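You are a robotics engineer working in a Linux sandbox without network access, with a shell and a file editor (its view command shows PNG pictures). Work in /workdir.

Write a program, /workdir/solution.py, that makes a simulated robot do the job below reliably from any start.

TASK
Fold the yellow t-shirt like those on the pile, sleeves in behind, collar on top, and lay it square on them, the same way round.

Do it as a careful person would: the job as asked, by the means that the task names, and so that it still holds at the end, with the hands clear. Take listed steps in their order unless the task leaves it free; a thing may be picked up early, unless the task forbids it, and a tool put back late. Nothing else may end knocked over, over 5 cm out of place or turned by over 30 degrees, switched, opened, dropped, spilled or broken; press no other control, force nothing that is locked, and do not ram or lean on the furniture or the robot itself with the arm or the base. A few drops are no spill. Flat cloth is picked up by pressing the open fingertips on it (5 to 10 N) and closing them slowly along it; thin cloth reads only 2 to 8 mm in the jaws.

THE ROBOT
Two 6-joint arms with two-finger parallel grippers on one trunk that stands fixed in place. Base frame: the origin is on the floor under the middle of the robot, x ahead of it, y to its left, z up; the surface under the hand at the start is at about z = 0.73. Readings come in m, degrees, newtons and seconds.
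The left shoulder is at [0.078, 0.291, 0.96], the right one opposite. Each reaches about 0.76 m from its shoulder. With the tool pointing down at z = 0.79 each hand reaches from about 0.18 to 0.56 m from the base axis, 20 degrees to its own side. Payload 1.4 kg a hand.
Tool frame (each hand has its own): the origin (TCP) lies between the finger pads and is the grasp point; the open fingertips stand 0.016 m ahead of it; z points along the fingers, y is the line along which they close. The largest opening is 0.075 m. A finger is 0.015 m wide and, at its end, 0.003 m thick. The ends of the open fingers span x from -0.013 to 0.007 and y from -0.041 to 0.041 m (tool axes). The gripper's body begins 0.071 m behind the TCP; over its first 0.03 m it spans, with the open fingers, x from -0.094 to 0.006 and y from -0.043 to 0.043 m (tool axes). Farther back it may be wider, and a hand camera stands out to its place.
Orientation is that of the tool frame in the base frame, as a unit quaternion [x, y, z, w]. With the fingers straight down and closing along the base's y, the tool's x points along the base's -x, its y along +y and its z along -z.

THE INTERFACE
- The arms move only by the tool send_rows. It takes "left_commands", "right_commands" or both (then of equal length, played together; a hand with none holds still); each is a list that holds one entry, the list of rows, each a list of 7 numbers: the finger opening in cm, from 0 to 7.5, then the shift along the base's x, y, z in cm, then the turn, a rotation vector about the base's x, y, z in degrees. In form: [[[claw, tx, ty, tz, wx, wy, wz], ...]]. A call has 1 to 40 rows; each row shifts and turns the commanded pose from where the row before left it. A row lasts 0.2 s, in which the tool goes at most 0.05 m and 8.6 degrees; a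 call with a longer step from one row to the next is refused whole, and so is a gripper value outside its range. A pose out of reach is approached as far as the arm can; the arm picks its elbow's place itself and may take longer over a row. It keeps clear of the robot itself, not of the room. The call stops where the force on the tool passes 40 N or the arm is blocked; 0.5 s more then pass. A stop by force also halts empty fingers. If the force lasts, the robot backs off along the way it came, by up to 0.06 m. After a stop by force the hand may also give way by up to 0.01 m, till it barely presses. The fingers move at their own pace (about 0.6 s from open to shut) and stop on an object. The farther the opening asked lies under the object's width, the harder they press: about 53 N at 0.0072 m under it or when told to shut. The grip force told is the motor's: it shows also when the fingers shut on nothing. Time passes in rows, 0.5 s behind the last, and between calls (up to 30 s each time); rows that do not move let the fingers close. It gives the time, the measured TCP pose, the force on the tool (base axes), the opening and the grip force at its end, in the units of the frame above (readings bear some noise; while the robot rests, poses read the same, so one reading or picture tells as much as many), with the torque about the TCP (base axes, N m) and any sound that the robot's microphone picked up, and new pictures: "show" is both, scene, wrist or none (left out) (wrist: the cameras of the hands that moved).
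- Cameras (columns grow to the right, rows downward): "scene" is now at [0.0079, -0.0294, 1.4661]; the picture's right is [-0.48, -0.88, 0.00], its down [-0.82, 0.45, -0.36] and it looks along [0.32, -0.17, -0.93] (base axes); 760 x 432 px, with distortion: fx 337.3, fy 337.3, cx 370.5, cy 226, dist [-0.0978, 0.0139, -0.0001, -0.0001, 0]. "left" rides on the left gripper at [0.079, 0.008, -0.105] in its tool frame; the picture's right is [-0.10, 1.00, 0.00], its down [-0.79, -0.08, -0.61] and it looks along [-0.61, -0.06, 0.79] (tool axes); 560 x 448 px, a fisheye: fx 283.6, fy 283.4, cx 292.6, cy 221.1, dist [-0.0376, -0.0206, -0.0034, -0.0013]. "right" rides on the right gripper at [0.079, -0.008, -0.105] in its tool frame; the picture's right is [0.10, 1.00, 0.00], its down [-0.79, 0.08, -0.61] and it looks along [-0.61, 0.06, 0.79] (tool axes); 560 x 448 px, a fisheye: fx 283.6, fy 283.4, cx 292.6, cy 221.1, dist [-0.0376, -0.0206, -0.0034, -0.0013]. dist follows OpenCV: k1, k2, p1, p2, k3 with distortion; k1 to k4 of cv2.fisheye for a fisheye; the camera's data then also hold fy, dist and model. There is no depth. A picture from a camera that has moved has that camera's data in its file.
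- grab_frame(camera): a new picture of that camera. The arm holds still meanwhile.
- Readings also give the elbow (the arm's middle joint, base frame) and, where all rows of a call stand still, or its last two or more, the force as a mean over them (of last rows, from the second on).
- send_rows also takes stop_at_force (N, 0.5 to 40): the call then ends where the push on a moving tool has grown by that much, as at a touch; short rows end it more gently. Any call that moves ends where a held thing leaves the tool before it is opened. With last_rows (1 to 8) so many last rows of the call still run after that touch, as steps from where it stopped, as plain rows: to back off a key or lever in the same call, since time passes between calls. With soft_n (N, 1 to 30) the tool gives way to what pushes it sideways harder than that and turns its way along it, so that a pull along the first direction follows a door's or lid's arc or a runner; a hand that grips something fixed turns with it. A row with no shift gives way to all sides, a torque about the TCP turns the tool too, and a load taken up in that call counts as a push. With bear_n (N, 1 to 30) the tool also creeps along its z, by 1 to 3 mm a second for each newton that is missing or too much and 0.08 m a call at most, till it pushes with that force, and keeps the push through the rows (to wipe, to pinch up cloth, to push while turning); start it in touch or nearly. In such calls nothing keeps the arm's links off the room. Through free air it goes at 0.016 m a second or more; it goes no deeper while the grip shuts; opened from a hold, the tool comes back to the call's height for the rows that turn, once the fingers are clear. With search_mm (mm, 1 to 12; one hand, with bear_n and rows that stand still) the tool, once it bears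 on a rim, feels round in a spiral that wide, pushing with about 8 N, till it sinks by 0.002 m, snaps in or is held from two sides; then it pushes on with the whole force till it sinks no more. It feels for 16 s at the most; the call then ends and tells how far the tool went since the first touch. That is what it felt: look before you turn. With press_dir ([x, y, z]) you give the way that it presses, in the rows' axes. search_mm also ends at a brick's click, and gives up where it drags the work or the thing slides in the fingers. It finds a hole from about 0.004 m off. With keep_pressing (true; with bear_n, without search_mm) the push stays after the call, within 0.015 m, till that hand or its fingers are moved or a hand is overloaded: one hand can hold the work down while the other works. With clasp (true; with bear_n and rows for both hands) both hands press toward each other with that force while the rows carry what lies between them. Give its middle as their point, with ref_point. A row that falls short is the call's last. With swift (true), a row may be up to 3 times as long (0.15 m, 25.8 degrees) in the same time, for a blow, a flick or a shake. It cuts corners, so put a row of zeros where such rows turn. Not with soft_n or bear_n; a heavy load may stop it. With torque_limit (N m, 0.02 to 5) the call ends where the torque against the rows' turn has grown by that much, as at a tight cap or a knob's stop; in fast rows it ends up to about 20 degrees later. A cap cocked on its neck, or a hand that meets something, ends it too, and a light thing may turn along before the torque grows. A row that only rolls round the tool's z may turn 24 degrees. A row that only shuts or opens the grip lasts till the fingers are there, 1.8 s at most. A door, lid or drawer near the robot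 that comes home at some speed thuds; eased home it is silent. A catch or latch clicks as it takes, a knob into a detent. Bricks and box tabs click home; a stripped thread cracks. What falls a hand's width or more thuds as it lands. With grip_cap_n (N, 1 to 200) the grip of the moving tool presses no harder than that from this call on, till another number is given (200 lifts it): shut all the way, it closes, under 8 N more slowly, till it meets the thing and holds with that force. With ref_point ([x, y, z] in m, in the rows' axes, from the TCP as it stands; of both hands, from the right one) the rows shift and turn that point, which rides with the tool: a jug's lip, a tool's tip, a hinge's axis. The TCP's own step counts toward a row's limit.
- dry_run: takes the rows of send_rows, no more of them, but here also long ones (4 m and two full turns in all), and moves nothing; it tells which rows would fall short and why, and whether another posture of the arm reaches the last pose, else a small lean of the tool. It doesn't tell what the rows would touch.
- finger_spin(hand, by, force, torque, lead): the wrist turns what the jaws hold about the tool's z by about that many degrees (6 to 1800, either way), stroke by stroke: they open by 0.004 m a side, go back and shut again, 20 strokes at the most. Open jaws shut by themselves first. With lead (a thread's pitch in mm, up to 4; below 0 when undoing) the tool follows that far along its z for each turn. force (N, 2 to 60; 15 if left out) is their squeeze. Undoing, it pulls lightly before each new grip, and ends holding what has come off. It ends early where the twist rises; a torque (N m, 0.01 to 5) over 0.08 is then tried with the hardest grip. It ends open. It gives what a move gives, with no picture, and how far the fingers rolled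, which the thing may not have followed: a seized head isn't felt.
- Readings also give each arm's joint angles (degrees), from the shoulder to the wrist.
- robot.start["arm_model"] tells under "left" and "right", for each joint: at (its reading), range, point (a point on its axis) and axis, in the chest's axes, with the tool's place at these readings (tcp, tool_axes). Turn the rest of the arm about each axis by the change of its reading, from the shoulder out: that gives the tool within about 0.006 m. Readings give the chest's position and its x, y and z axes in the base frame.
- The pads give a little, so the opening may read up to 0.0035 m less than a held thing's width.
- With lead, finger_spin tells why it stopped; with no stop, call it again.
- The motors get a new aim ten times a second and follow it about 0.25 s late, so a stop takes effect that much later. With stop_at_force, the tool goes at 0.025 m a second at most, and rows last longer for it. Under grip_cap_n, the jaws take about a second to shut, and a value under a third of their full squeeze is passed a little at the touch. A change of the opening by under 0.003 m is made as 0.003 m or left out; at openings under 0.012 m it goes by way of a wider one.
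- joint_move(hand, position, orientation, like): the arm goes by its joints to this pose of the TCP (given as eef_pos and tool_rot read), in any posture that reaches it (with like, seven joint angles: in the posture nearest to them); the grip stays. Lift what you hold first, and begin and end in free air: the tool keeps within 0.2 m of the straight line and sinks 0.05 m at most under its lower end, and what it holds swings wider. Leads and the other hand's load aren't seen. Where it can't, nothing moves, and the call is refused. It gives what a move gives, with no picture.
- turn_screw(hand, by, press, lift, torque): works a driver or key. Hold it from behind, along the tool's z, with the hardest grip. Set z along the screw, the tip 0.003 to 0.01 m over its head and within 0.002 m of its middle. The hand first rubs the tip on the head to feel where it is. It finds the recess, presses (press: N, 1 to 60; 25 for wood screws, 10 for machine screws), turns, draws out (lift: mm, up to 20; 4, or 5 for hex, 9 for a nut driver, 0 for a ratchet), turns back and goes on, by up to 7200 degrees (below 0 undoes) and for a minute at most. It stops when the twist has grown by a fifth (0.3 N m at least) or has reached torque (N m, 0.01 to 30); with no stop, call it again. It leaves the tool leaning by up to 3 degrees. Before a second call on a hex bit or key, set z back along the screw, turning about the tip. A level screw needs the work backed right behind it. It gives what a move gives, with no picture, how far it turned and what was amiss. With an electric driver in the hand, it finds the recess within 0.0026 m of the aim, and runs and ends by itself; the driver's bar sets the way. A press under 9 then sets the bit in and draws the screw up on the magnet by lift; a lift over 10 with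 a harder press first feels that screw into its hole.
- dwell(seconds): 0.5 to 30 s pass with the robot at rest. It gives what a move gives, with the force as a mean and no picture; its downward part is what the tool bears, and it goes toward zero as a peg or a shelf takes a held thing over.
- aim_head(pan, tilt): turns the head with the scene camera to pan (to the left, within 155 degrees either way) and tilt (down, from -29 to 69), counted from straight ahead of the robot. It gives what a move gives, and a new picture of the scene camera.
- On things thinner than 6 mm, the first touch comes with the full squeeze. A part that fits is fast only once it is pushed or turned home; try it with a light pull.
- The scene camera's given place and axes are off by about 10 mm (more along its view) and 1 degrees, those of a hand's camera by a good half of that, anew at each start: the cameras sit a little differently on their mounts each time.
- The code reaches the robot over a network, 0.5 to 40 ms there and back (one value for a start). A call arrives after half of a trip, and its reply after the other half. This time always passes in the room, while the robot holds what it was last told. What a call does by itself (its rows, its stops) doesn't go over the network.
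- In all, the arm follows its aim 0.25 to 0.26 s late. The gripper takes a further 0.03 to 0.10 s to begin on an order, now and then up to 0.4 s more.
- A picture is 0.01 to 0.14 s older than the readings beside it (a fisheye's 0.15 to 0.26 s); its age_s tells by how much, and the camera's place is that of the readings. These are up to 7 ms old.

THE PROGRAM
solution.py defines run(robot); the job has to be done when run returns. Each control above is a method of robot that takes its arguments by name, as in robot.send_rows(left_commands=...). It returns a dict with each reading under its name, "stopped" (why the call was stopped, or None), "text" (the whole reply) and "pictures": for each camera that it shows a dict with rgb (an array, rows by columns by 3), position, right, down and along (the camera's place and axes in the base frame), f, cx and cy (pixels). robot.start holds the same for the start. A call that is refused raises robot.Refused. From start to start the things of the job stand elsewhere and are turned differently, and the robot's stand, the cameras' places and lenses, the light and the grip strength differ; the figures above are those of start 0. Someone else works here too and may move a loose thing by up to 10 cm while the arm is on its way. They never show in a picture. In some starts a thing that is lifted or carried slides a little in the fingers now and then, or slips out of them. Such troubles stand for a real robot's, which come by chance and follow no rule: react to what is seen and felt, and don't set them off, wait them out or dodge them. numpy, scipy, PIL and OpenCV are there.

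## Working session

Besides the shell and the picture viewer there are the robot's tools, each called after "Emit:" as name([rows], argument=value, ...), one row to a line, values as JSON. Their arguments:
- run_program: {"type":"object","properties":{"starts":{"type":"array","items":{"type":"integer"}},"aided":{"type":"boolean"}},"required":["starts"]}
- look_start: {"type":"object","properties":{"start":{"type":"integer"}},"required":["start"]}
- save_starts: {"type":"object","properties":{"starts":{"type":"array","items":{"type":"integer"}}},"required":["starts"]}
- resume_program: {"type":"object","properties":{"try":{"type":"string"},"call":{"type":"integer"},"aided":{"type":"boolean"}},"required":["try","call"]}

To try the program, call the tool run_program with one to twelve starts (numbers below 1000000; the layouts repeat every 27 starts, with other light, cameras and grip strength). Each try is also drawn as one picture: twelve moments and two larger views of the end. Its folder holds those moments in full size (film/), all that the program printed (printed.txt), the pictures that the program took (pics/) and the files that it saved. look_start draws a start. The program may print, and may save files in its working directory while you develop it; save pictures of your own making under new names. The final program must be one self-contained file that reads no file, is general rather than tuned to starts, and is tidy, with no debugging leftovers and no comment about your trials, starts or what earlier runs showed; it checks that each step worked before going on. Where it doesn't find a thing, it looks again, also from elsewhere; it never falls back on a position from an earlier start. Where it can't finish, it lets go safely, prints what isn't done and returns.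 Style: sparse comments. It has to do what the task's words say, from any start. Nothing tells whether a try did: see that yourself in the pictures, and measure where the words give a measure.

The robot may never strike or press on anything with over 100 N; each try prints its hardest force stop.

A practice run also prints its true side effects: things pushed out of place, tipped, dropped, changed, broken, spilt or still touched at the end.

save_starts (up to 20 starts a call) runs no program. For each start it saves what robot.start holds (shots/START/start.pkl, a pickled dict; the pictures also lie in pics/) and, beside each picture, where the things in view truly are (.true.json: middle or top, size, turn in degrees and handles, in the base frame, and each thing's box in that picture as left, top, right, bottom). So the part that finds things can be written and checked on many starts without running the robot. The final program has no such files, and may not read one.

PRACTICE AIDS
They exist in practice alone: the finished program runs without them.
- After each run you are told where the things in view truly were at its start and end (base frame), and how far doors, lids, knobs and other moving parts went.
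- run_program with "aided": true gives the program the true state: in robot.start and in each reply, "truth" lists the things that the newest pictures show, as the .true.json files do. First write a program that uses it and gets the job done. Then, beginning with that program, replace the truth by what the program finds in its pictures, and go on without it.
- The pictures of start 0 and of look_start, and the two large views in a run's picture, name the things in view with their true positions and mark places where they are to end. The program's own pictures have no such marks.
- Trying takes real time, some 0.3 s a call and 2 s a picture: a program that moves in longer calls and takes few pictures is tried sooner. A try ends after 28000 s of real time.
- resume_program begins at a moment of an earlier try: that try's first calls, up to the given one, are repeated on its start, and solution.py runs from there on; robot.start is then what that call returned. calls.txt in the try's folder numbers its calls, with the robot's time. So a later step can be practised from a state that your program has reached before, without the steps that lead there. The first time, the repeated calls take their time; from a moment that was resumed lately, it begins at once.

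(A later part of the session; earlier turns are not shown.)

View /workdir/v/a.png

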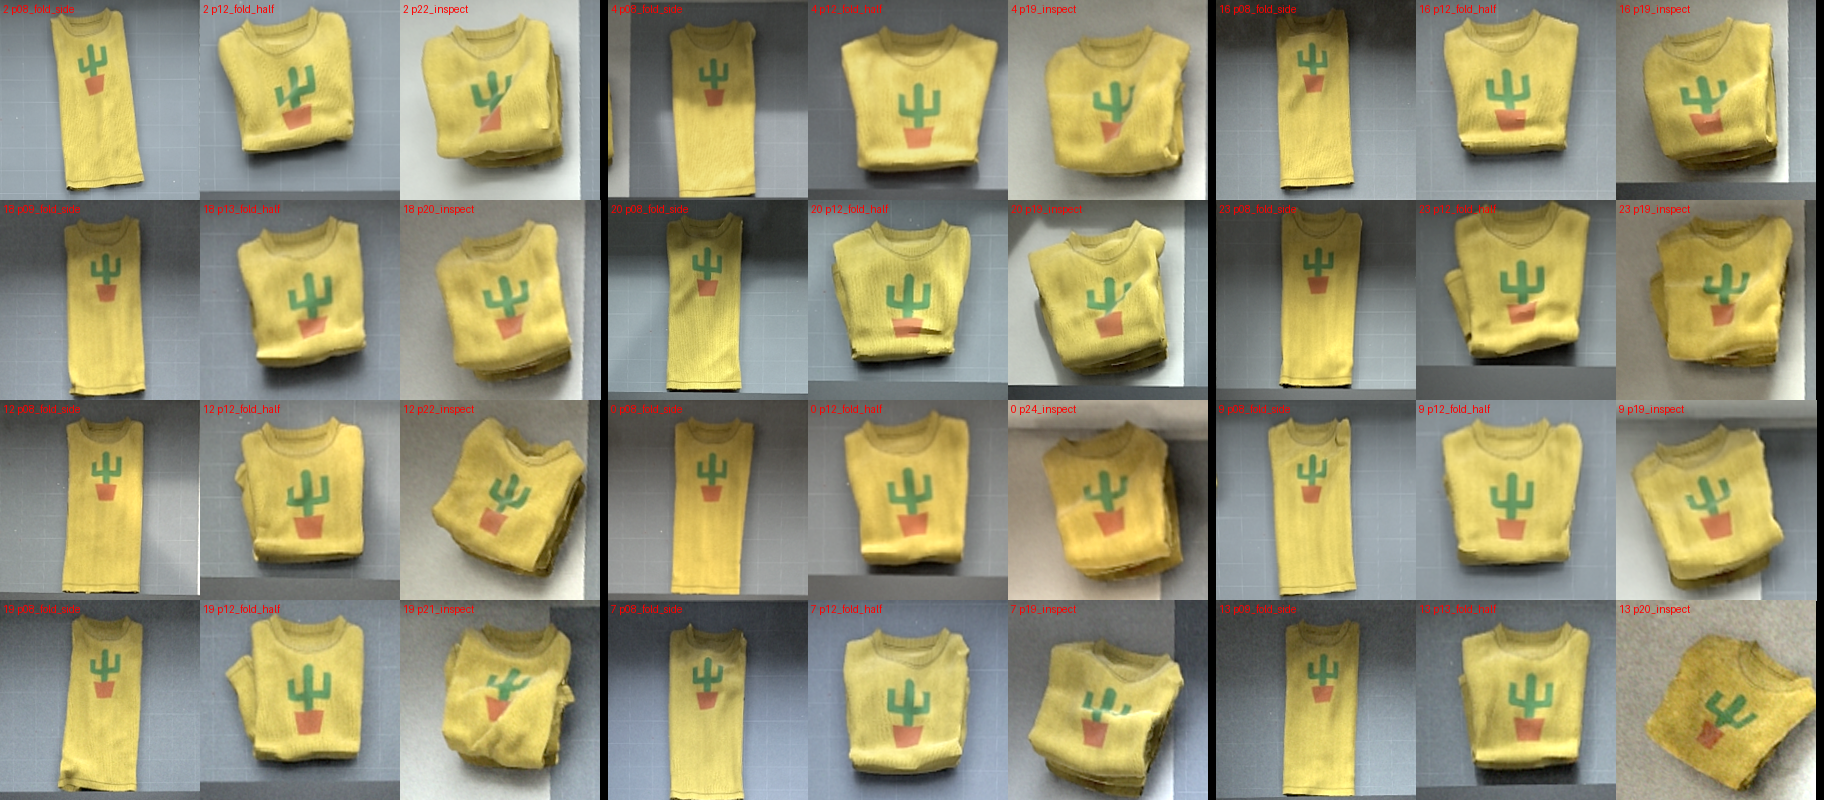

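```bash
cd /workdir && ls && wc -l src/*.py && cat src/1_head.py src/2_kin.py
```

```text
air.py
b.py
b2.py
base.py
build.py
dry.py
exp.py
exp_010.py
exp_015.py
exp_016.py
exp_017.py
exp_018.py
exp_022.py
exp_fold1.py
fake.py
fit2.py
fit3.py
fit4.py
fitcol.py
fl.py
gs.py
head.py
kin.py
kin_018.py
lg.sh
lib.py
log.txt
look.py
m2.py
m2b.py
m2c.py
mk.py
off.py
old
pics
pp.py
ps.py
reach.py
rep.py
rt.py
runs
rz.py
scan.py
see.py
see_022.py
see_new.py
seq.py
seq2.py
setlay.py
setvar.py
sh.py
sh2.py
sh3.py
shots
sk.py
sk2.py
solution.py
src
src_025
src_026
src_027
src_029
src_030
src_031
src_032
src_033
src_034
ss.py
start0
t1.py
t10.py
t11.py
t12.py
t13.py
t14.py
t15.py
t16.py
t17.py
t18.py
t19.py
t2.py
t20.py
t3.py
t4.py
t5.py
t6.py
t7.py
t8.py
t9.py
tr.py
v
ww.py
   82 src/1_head.py
  216 src/2_kin.py
  229 src/3_see.py
  540 src/4_job.py
   69 src/5_debug.py
 1136 total
"""Folds the flat t-shirt (sides under, then the lower half under) and lays it on the pile."""
import cv2
import numpy as np
from scipy.ndimage import binary_fill_holes, map_coordinates
from scipy.optimize import least_squares
from scipy.spatial.transform import Rotation as Rot

A = np.array
UP = A([0, 0, 1.0])
SIDE = {'left': 1, 'right': -1}
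TABLE = 0.73
PILE_HEIGHT = 0.041
TIP = A([0.004, 0, 0.016])
ONE_PLY, TWO_PLIES, ALL_PLIES = 0.002, 0.0029, 0.0055


class Unfinished(Exception):
    """The job cannot go on."""


class Again(Unfinished):
    """A step has to begin anew."""


class Unseen(Again):
    """A thing has to be looked for from elsewhere."""


def unit(a):
    return A([np.cos(np.radians(a)), np.sin(np.radians(a)), 0])


def heading_of(d):
    return np.degrees(np.arctan2(d[1], d[0]))


def dot(a, b):
    return (a * b).sum(-1, keepdims=True)


def other(hand):
    return 'left' if hand == 'right' else 'right'


def turn(angles):
    """(yaw, tilt, lean): tilt points the fingers ahead along yaw, lean to the left of it."""
    a = np.asarray(angles, float)
    return Rot.from_euler('ZXY', a[..., [0, 2, 1]] * [1, 1, -1] + [0, 0, 180], degrees=True)


def angles_of(R):
    e = (R * turn((0, 0, 0)).inv()).as_euler('ZXY', degrees=True)
    return A([e[0], -e[2], e[1]])


class Frame:
    """A place and heading on the table: u runs toward the collar, v to the left of that."""

    def __init__(self, origin, heading):
        self.origin, self.heading = A([*origin[:2], TABLE]), heading
        self.e, self.n = unit(heading), unit(heading + 90)

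    def at(self, u, v=0.0, z=0.0):
        return self.origin + self.e * u + self.n * v + UP * z

    def local(self, P):
        return (P[..., :2] - self.origin[:2]) @ A([self.e[:2], self.n[:2]]).T

    def moved(self, u, v=0.0, angle=0.0):
        return Frame(self.at(u, v), self.heading + angle)

    def swung(self, v, angle):
        """The frame after moving sideways along an arc."""
        return self.moved(0, 0, angle / 2).moved(0, v, angle / 2)

    def toward(self, goal, share):
        return Frame(self.origin + (goal.origin - self.origin) * share, self.heading + (goal.heading - self.heading) * share)

    def distance(self, frame):
        return np.linalg.norm(self.origin - frame.origin)


# ---------------------------------------------------------------- the arms' shape and reach

SHELL = A([[x, y, z, 0.004] for x in (-0.092, 0.004) for y in (-0.052, 0.052) for z in (-0.073, -0.101)]
          + [[0.079 + a, b, -0.105 + c, 0.004] for a in (-0.015, 0.015) for b in (-0.015, 0.015) for c in (-0.015, 0.015)]
          + [[-0.06, 0, -0.045, 0.006], [-0.03, 0, -0.02, 0.006], [-0.044, 0, -0.125, 0.033]])
HAND_BALLS = A([[-0.06, -0.025, -0.09, 0.022], [-0.06, 0.025, -0.09, 0.022], [-0.02, -0.02, -0.084, 0.022],
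                [-0.02, 0.02, -0.084, 0.022], [-0.047, 0, -0.135, 0.027], [0.079, 0, -0.11, 0.018],
                [0.04, 0, -0.118, 0.008], [-0.02, 0, -0.035, 0.02], [0, 0, 0, 0.015]])
WRIST_BALLS = A([[0.005, 0.009, 0.031], [0.07, 0.021, 0.032], [0.074, -0.009, 0.03], [0.012, 0.078, 0.037],
                 [0.009, 0.056, 0.045]])
FORE_BALLS = A([[0.008, 0, 0.044], [0.049, 0, 0.03], [0.09, 0.02, 0.033], [0.13, 0.035, 0.038], [0.17, 0.04, 0.04],
                [0.21, 0.04, 0.04], [0.252, 0, 0.05]])
RADII = np.r_[HAND_BALLS[:, 3], WRIST_BALLS[:, 2], FORE_BALLS[:, 2], 0.07, 0.05, 0.045, 0.045]
UPPER, FORE, WRIST = 0.264, 0.2521, 0.0739
STIFFNESS = A([80, 85, 100, 18, 20, 30])


def chain(hand, tip, M):
    """Joint places, joint axes and joint overshoots of an arm, for tool axes M (n, 3, 3)."""
    base = A([0.06, 0.3 * SIDE[hand], 0.96])
    wrist = tip - M @ (TIP + [0.044, 0, 0.1675])
    er = (wrist - base) * [1, 1, 0]
    er /= np.sqrt(dot(er, er))
    z = M[..., 2]
    pitch = np.arctan2(dot(z, er), z[:, 2:]) % (2 * np.pi)
    fore = wrist - WRIST * (np.sin(pitch) * er + np.cos(pitch) * UP)
    r, h = dot(fore - base, er) - 0.02, fore[:, 2:] - base[2]
    span = np.hypot(r, h)
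    bend = np.arccos(np.clip((span ** 2 - UPPER ** 2 - FORE ** 2) / (2 * UPPER * FORE), -1, 1))
    q2 = np.arctan2(r, h) - np.arctan2(FORE * np.sin(bend), UPPER + FORE * np.cos(bend))
    q4 = np.degrees(pitch - q2 - bend) - 13.74
    out = np.sin(pitch) * UP - np.cos(pitch) * er
    q6 = np.degrees(np.arctan2(dot(M[..., 1], out), -dot(M[..., 0], out)))
    shoulder = base + 0.02 * er
    elbow = shoulder + UPPER * (np.sin(q2) * er + np.cos(q2) * UP)
    across = np.cross(UP, er)
    places = np.stack([base + 0 * er, shoulder, elbow, fore, wrist, wrist], 1)
    axes = np.stack([UP + 0 * er, across, across, across, out, z], 1)
    return places, axes, np.hstack([span - 0.497, 0.15 - span, 0.002 * (abs(q4) - 82), 0.002 * (abs(q6) - 112)])


def pressing(hand, tip, R, force):
    """The pose to ask of the soft joints so that the tip stays in its pose and presses down with this force."""
    if not force:
        return tip, R
    places, axes, _ = chain(hand, tip, R.as_matrix()[None])
    bends = -force * np.cross(axes[0], tip - places[0])[:, 2] / STIFFNESS
    for place, axis, bend in list(zip(places[0], axes[0], bends))[::-1]:
        spin = Rot.from_rotvec(axis * bend)
        tip, R = place + spin.apply(tip - place), spin * R
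    return tip, R


def arm_balls(hand, tip, M):
    places, axes, joints = chain(hand, tip, M)
    shoulder, elbow, fore, wrist = (places[:, i, None] for i in range(1, 5))
    along = (elbow - fore) / FORE
    balls = [tip + (HAND_BALLS[:, :3] - TIP) @ M.transpose(0, 2, 1),
             wrist + WRIST_BALLS[:, :1] * axes[:, 4, None] + WRIST_BALLS[:, 1:2] * (fore - wrist) / WRIST,
             fore + FORE_BALLS[:, :1] * along + FORE_BALLS[:, 1:2] * np.cross(axes[:, 2, None], along),
             shoulder + (elbow - shoulder) * A([[0], [0.25], [0.5], [0.75]])]
    return np.hstack(balls), joints


def outside(*gaps):
    g = np.stack(gaps)
    return np.sqrt((np.maximum(g, 0) ** 2).sum(0)) + np.minimum(g.max(0), 0)


class Stop:
    """A point of a path: fingertip places on the map, tool angles and opening (cm) by hand."""

    def __init__(self, tips, angles=None, claw=None, press=0.0, step=0.04, rows=1):
        self.tips, self.angles, self.press, self.step, self.rows = tips, angles or {}, press, step, rows
        self.claw = claw if isinstance(claw, dict) else {} if claw is None else dict.fromkeys(tips, claw)


class Room:
    """What the arms have to keep clear of: table, walls, sill, stand, pile and each other."""

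    def __init__(self, drift, wall, pile):
        self.drift, self.wall, self.pile, self.pile_height = drift, wall, pile, PILE_HEIGHT
        self.side = max(0.58, pile.origin[1] + 0.25)

    def strain(self, tips, angles):
        """Overshoots (m) of reach and clearance for angles (n, hands, 3)."""
        over, arms = [], []
        for i, (hand, tip) in enumerate(tips.items()):
            M = turn(angles[:, i]).as_matrix()
            tip = tip - self.drift[hand]
            balls, joints = arm_balls(hand, tip, M)
            arms.append(balls)
            P = np.hstack([tip + (SHELL[:, :3] - TIP) @ M.transpose(0, 2, 1), balls[:, 9:15]])
            x, y, z = np.moveaxis(P, -1, 0)
            stand = np.minimum(outside(x - 0.165, z - 0.865, 0.79 - z), outside(np.hypot(x - 0.06, abs(y) - 0.3) - 0.068, z - 1.02))
            P = P + self.drift[hand]
            x, y, z = np.moveaxis(P, -1, 0)
            u, v = np.moveaxis(abs(self.pile.local(P)), -1, 0)
            gaps = [np.where(np.arange(P.shape[1]) < 16, z - TABLE, 1), self.wall - x, self.side - y, stand,
                    outside(self.wall - 0.062 - x, abs(z - 0.915) - 0.02) - 0.014,
                    outside(u - 0.105, v - 0.095, z - TABLE - self.pile_height)]
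            over += [joints, 0.012 - (np.stack(gaps, 1) - np.r_[SHELL[:, 3], RADII[9:15] + 0.003]).min(2)]
        if len(arms) == 2:
            apart = np.linalg.norm(arms[0][:, :, None] - arms[1][:, None], axis=3) - RADII[:, None] - RADII
            over.append(0.036 - apart.min((1, 2))[:, None])
        return np.hstack(over)

    def postures(self, stop, stiff=(1.5, 1, 1), guess=None):
        """The angles nearest to the stop's that are in reach and clear, their overshoot and their cost."""
        hands = list(stop.tips)
        wish = A([stop.angles[h] for h in hands], float).ravel()
        weight = A([stiff[h] if isinstance(stiff, dict) else stiff for h in hands]).ravel()

        def cost(X):
            over = self.strain(stop.tips, X.reshape(len(X), -1, 3))
            return np.hstack([(X - wish) * weight, 8000 * np.maximum(over, 0)])

        def slope(x):
            c = cost(np.vstack([x, x + 0.05 * np.eye(len(x))]))
            return (c[1:] - c[0]).T / 0.05

        first = A([{**stop.angles, **(guess or {})}[h] for h in hands], float).ravel()
        best = None
        for k in ([0, 0, 0], [0, 20, 0], [0, -12, 0], [25, 10, 0], [-25, 10, 0]):
            fit = least_squares(lambda x: cost(x[None])[0], first + np.tile(k, len(hands)), slope, max_nfev=25, xtol=1e-3, ftol=1e-3)
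            if best is None or fit.cost < best.cost:
                best = fit
            if best.fun[len(wish):].max() < 12:
                break
        return dict(zip(hands, best.x.reshape(-1, 3))), best.fun[len(wish):].max() / 8000, best.cost

    def route(self, stops, stiff=(1.5, 1, 1), guess=None):
        for stop in stops:
            stop.angles = guess = self.postures(stop, stiff, guess)[0]
        return stops


class Arms:
    """Plays paths as rows. A hand's drift is its fingertips' place on the map less their reading; its skew is the same for its lean."""

    def __init__(self, robot):
        self.robot, self.last = robot, robot.start
        self.aim = {h: self.read(h) for h in SIDE}
        self.asked = dict(self.aim)
        self.claw = {h: min(7.5, 100 * self.gap(h)) for h in SIDE}
        self.drift = {h: np.zeros(3) for h in SIDE}
        self.skew, self.lack = dict.fromkeys(SIDE, 0.0), dict.fromkeys(SIDE, 0.0)

    def read(self, hand):
        R = Rot.from_quat(self.last[hand + '_tool_rot'])
        return A(self.last[hand + '_eef_pos']) + R.apply(TIP), R

    def gap(self, hand):
        return self.last[hand + '_finger_gap']

    def thickness(self, hand):
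        """Cloth reads thinner once the full squeeze has set in."""
        return self.gap(hand) + 0.0008 * (self.last[hand + '_finger_force'] > 25)

    def holds(self, hand, least=ONE_PLY):
        return least < self.thickness(hand) < 0.02

    def tip(self, hand):
        return self.aim[hand][0] + self.drift[hand]

    def angles(self):
        return {h: angles_of(self.aim[h][1]) + [0, 0, self.skew[h]] for h in SIDE}

    def rows(self, stops):
        rows = {h: [] for h in SIDE if any(h in stop.tips for stop in stops)}
        for stop in stops:
            before, claws = dict(self.asked), dict(self.claw)
            for h, tip in stop.tips.items():
                R = turn(np.subtract(stop.angles[h], (0, 0, self.skew[h]))) if h in stop.angles else self.aim[h][1]
                self.aim[h] = tip - self.drift[h], R
                self.lack[h] *= stop.press > 0
                self.asked[h] = pressing(h, *self.aim[h], stop.press + self.lack[h])
            self.claw.update(stop.claw)
            shifts = {h: self.asked[h][0] - before[h][0] for h in rows}
            spins = {h: (self.asked[h][1] * before[h][1].inv()).as_rotvec(degrees=True) for h in rows}
            n = int(np.ceil(max(stop.rows, *(np.linalg.norm(shifts[h]) / stop.step for h in rows),
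                                *(np.linalg.norm(spins[h]) / 8 for h in rows))))
            f = np.arange(n + 1)[:, None] / n
            for h in rows:
                tcp = shifts[h] * f - (Rot.from_rotvec(spins[h] * f, degrees=True) * before[h][1]).apply(TIP)
                claw = np.clip(claws[h] + (self.claw[h] - claws[h]) * f[1:], 0, 7.5)
                rows[h] += np.hstack([claw, 100 * np.diff(tcp, axis=0), np.tile(spins[h] / n, (n, 1))]).tolist()
        return rows

    def go(self, stops, show=None):
        """True if the whole path was played."""
        rows = self.rows(stops)
        count = len(next(iter(rows.values())))
        for i in range(0, count, 40):
            extra = {'show': show} if show and i + 40 >= count else {}
            self.last = self.robot.send_rows(**{h + '_commands': [r[i:i + 40]] for h, r in rows.items()}, **extra)
            if self.last['stopped'] or 'out of reach' in self.last['text']:
                for h in rows:
                    self.aim[h] = self.asked[h] = self.read(h)
                return False
        return True

    def must(self, stops, show=None):
        if not self.go(stops, show):
            if self.last['stopped'] or max(np.linalg.norm(self.tip(h) - p) for h, p in stops[-1].tips.items()) > 0.014:
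                raise Again('an arm is held up on its way')

    def feel(self, hands, force):
        """Takes the table's height from hands that press on it, and the force that they lack."""
        for hand in hands:
            tip, R = self.aim[hand]
            high, give = self.read(hand)[0][2] - tip[2], tip[2] - pressing(hand, tip, R, 1)[0][2]
            self.drift[hand] = self.drift[hand] - UP * high
            self.lack[hand] = np.clip(force - self.last[hand + '_wrist_force'][2] + high / give, -1.5, 3)
```

```bash
cd /workdir && cat src/3_see.py
```

```text
# ---------------------------------------------------------------- seeing

RES = 0.002
ORIGIN = A([0.08, -0.56])
GRID = ORIGIN + RES * np.stack(np.mgrid[:370, :660], -1)
HALF = [(0, 0.1505), (0.232, 0.15), (0.217, 0.187), (0.299, 0.238), (0.323, 0.2), (0.347, 0.157), (0.361, 0.122),
        (0.382, 0.069), (0.397, 0.051), (0.387, 0.031), (0.384, 0.012)]
OUTLINE = HALF + [(u, -v) for u, v in HALF[::-1]]
LENGTH, PRINT = 0.397, 0.269


def axes_of(cam):
    return A([cam['right'], cam['down'], cam['along']])


def project(cam, P):
    x, y, z = np.moveaxis((P - cam['position']) @ axes_of(cam).T, -1, 0)
    k = cam['dist']
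    if cam['model'] == 'fisheye':
        r = np.hypot(x, y) + 1e-12
        t = np.arctan2(r, z)
        scale = t * np.polyval([*k[3::-1], 1], t * t) / r
    else:
        z = np.maximum(z, 0.05)
        scale = np.polyval([k[4], k[1], k[0], 1], np.minimum((x * x + y * y) / z ** 2, 3)) / z
    return np.stack([cam['f'] * x * scale + cam['cx'], cam['fy'] * y * scale + cam['cy']], -1)


def fisheye_rays(cam, pixels):
    p = (pixels - [cam['cx'], cam['cy']]) / [cam['f'], cam['fy']]
    r = t = np.sqrt(dot(p, p)) + 1e-9
    for _ in range(8):
        t = r / np.polyval([*cam['dist'][3::-1], 1], np.minimum(t * t, 1.3))
    return np.hstack([p / r * np.sin(t), np.cos(t)]) @ axes_of(cam)


def morph(mask, kind, size):
    return cv2.morphologyEx(mask.astype('u1'), kind, np.ones((size, size), 'u1')) > 0


def colours(rgb):
    """Masks of the cloth, and of the green and red parts of its print."""
    r, g, b = np.moveaxis(cv2.GaussianBlur(np.ascontiguousarray(rgb), (0, 0), 0.7).astype('f4'), -1, 0)
    top, tint, size = np.maximum(r, g) + 12, np.log((r + 4) / (g + 4)), rgb.shape[0] // 5 | 1
    yellow = (np.minimum(r, g) - b) / top > 0.3
    plain = (yellow & (abs(tint - 0.15) < 0.2)).astype('f4')
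    usual = (cv2.blur(tint * plain, (size, size)) + 0.0015) / (cv2.blur(plain, (size, size)) + 0.01)
    inside = morph(yellow, cv2.MORPH_CLOSE, size)
    green = inside & (tint < usual - 0.27) & ((g - b) / top > 0.14)
    red = inside & (tint > np.maximum(usual + 0.27, 0.38)) & ((r - b) / top > 0.45)
    return morph(yellow | green | red, cv2.MORPH_CLOSE, 3), green, red


def largest(mask):
    """The mask without its lesser pieces."""
    _, label, stats, _ = cv2.connectedComponentsWithStats(mask.astype('u1'))
    area = np.r_[0, stats[1:, cv2.CC_STAT_AREA]]
    return (area > 0.3 * area.max())[label]


def pieces(mask, least):
    count, label, stats, _ = cv2.connectedComponentsWithStats(mask.astype('u1'))
    return [label == i for i in range(1, count) if stats[i, cv2.CC_STAT_AREA] * RES ** 2 > least]


def border(mask):
    """Places (row, column) half way between the pixels of a mask and their neighbours outside it."""
    return np.vstack([np.argwhere(mask[1:] != mask[:-1]) + [0.5, 0], np.argwhere(mask[:, 1:] != mask[:, :-1]) + [0, 0.5]])


def distance_field(mask):
    outer, inner = (cv2.distanceTransform(m.astype('u1'), cv2.DIST_L2, 0) for m in (~mask, mask))
    field = np.where(mask, 0.5 - inner, np.minimum(outer, 200) - 0.5) * RES
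    return lambda P: map_coordinates(field, ((P[:, :2] - ORIGIN) / RES).T, order=1, mode='nearest')


def drawn(shirt):
    corners = (A([shirt.at(u, v)[:2] for u, v in OUTLINE]) - ORIGIN)[:, ::-1] / RES
    return cv2.fillPoly(np.zeros(GRID.shape[:2], 'u1'), [np.round(corners * 16).astype('i4')], 1, shift=4) > 0


class Layer:
    """Edges on the map that a hand camera's edges of the same colour mask are matched with."""

    def __init__(self, colour, mask, height, blur, trusted=None):
        self.colour, self.field, self.z, self.blur = colour, distance_field(mask), TABLE + height, blur
        self.trusted = trusted or (lambda P: True)


class View:
    """The scene picture as seen from straight above, true for things of the given height."""

    def __init__(self, cam, height):
        self.height = height
        pixels = project(cam, np.dstack([GRID, np.full(GRID.shape[:2], TABLE + height)])).astype('f4')
        self.rgb = cv2.remap(np.ascontiguousarray(cam['rgb']), pixels[..., 0], pixels[..., 1], cv2.INTER_CUBIC)
        self.cloth, self.green, self.red = colours(self.rgb)

    def prints(self):
        """A frame for each print in view, at the middle of its green part."""
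        pots = [GRID[m].mean(0) for m in pieces(self.red, 2e-4)]
        found = []
        for m in pieces(morph(self.green, cv2.MORPH_DILATE, 3), 8e-4):
            plant = GRID[m & self.green].mean(0)
            pot = min(pots, key=lambda p: np.linalg.norm(p - plant), default=plant)
            if 0.025 < np.linalg.norm(plant - pot) < 0.07:
                found.append(Frame(plant, heading_of(plant - pot)))
        return found

    def garment(self, mark):
        """The cloth that bears this print."""
        cell = tuple(np.round((mark.origin[:2] - ORIGIN) / RES).astype(int))
        for m in pieces(morph(self.cloth, cv2.MORPH_OPEN, 3), 0.01):
            m = binary_fill_holes(m)
            if m[cell]:
                return m
        raise Unseen('no cloth is seen round the print')

    def sides(self, frame, mask, rows):
        """The left and right edges (v) of the cloth at these places along it (u)."""
        u, v = frame.local(GRID[mask]).T
        bands = [v[abs(u - row) < 0.004] for row in rows]
        return A([(b.max(), b.min()) if len(b) else (0, 0) for b in bands])

    def straightened(self, mark, mask, first, last):
        """The print's frame, set on the line midway between the cloth's sides."""
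        rows = np.linspace(first, last, 15)
        middle = self.sides(mark, mask, rows).mean(1)
        i, j = np.triu_indices(len(rows), 3)
        slope = np.median((middle[j] - middle[i]) / (rows[j] - rows[i]))
        return mark.moved(0, np.median(middle - slope * rows), np.degrees(slope))

    def print_layers(self, blur):
        return [Layer(1, self.green, self.height, blur), Layer(2, self.red, self.height, blur)]

    def wall(self, shirt):
        """The mat's far edge shows where the wall begins."""
        collar = shirt.at(LENGTH)
        level = np.log(np.median(self.rgb[:, abs(GRID[0, :, 1] - collar[1]) < 0.17, 0], 1) + 8.0)
        x, rise = GRID[2:-2, 0, 0], level[4:] - level[:-4]
        edges = x[(x > collar[0] + 0.006) & (x < collar[0] + 0.25) & (rise > 0.13)]
        return (edges[0] if len(edges) else collar[0]) + 0.017

    def flat_shirt(self, mark, folded=0):
        """The frame of a flat shirt (origin at the hem), the share of its outline that agrees, and its scale."""
        def open_part(uv):
            return (uv[:, 0] > 0.06) & (abs(uv[:, 1]) < 0.27) & (uv[:, 1] * folded < 0.045)

        model, frame = Frame((0.3, 0), 0), mark.moved(-PRINT)
        field = distance_field(drawn(model))
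        P = ORIGIN + RES * border(self.garment(mark))
        P = P[open_part(frame.local(P))]

        def misses(x):
            return np.r_[field(Frame(x[:2], x[2]).local(P) / x[3] + model.origin[:2]), (x[3] - 1) * (5 if folded else 0.2)]

        x = [*frame.origin[:2], frame.heading, 1]
        for scale in (0.01, 0.003):
            x = least_squares(misses, x, loss='soft_l1' if scale > 0.005 else 'cauchy', f_scale=scale, x_scale=[0.01, 0.01, 2, 0.02]).x
        frame = Frame(x[:2], x[2]).moved((x[3] - 1) * PRINT)
        rim = ORIGIN + RES * border(drawn(frame))
        return frame, np.mean(abs(distance_field(self.cloth)(rim[open_part(frame.local(rim))])) < 0.012), x[3]


def finger_ends(tip, R, gap):
    return tip + R.apply([[0.003, s * (gap / 2 + 0.0015), 0] for s in (-1, 1)])


def lens_shift(cam, tip, R, gap):
    """The hand camera's true place less its given one (tool axes), from the dark fingertips against the cloth."""
    red = cv2.GaussianBlur(np.ascontiguousarray(cam['rgb']), (0, 0), 0.6)[..., 0].astype('f4')
    ends, seen = finger_ends(tip, R, gap), []
    for col, row in np.round(project(cam, ends)).astype(int):
        patch = red[row - 45:row + 55, col - 45:col + 46]
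        dark = patch < 0.5 * (np.percentile(patch[:12], 30) + np.percentile(patch[-15:], 10))
        label = cv2.connectedComponents(dark.astype('u1'))[1]
        finger = np.argwhere(label == np.bincount(label[-1], dark[-1]).argmax())
        top = finger[:, 0].min()
        if top < 3:
            return None
        seen.append([col - 45 + finger[finger[:, 0] < top + 3, 1].mean(), row - 45 + top])
    rays = fisheye_rays(cam, A(seen))
    across = np.eye(3) - rays[:, :, None] * rays[:, None]
    shift = R.inv().apply(np.linalg.solve(across.sum(0), np.einsum('nij,nj->i', across, ends)) - cam['position'])
    return shift if np.linalg.norm(shift) < 0.035 else None


def locate(cam, tip, R, gap, layers, prior, doubt):
    """The fingertips' place and lean on the map less their readings, and the share of the picture's edges that agree."""
    prior = prior * [1, 1, 0]
    cloth, *prints = colours(cam['rgb'])
    masks = [binary_fill_holes(morph(largest(cloth), cv2.MORPH_CLOSE, 7)), *prints]
    ends = project(cam, finger_ends(tip, R, gap))
    middle, span = ends.mean(0), abs(ends[1, 0] - ends[0, 0]) / 2
    sets = []
    for layer in layers:
        pixels = border(masks[layer.colour])[::5, ::-1]
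        right, down = (pixels - middle).T
        free = ((down < -12) | (abs(right) > span + 25 + 0.8 * down)) & (down < 110)
        free &= np.hypot(pixels[:, 0] - cam['cx'], pixels[:, 1] - cam['cy']) < 0.93 * cam['f']
        rays = fisheye_rays(cam, pixels[free])
        reach = (layer.z - cam['position'][2]) / np.minimum(rays[:, 2], -1e-3)
        P = cam['position'] + prior + rays * reach[:, None]
        keep = (reach < 0.35) & (rays[:, 2] < -0.25) & (abs(layer.field(P)) < 0.1) & layer.trusted(P)
        sets.append((rays[keep], layer, np.hypot(layer.blur, 0.007 * reach[keep] / rays[keep, 2])))
    count = sum(len(rays) for rays, *_ in sets)
    if count < 25:
        return prior, 0.0, 0.0

    def misses(x):
        spin = Rot.from_rotvec(x[3:]).as_matrix()
        eye, out = tip + x[:3] + spin @ (cam['position'] - tip), []
        for rays, layer, blur in sets:
            rays = rays @ spin.T
            out.append(layer.field(eye + rays * (layer.z - eye[2]) / np.minimum(rays[:, 2:], -0.05)) / blur)
        return np.concatenate(out)

    spread = A([doubt, doubt, 0.003, 0.05, 0.05, 0.06])
    x = start = np.r_[prior, 0, 0, 0]
    for wide in (8, 3, 1.2):
        def cost(x):
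            m = misses(x)
            return np.r_[np.sign(m) * wide * np.sqrt(np.log1p((m / wide) ** 2) * 25 / count), (x - start) / spread]

        x = least_squares(cost, x, x_scale=spread, max_nfev=25, xtol=1e-4, ftol=1e-4).x
    locate.info = x, count  # DEBUG
    return x[:3], angles_of(Rot.from_rotvec(x[3:]) * R)[2] - angles_of(R)[2], np.mean(abs(misses(x)) < 1.5)
```

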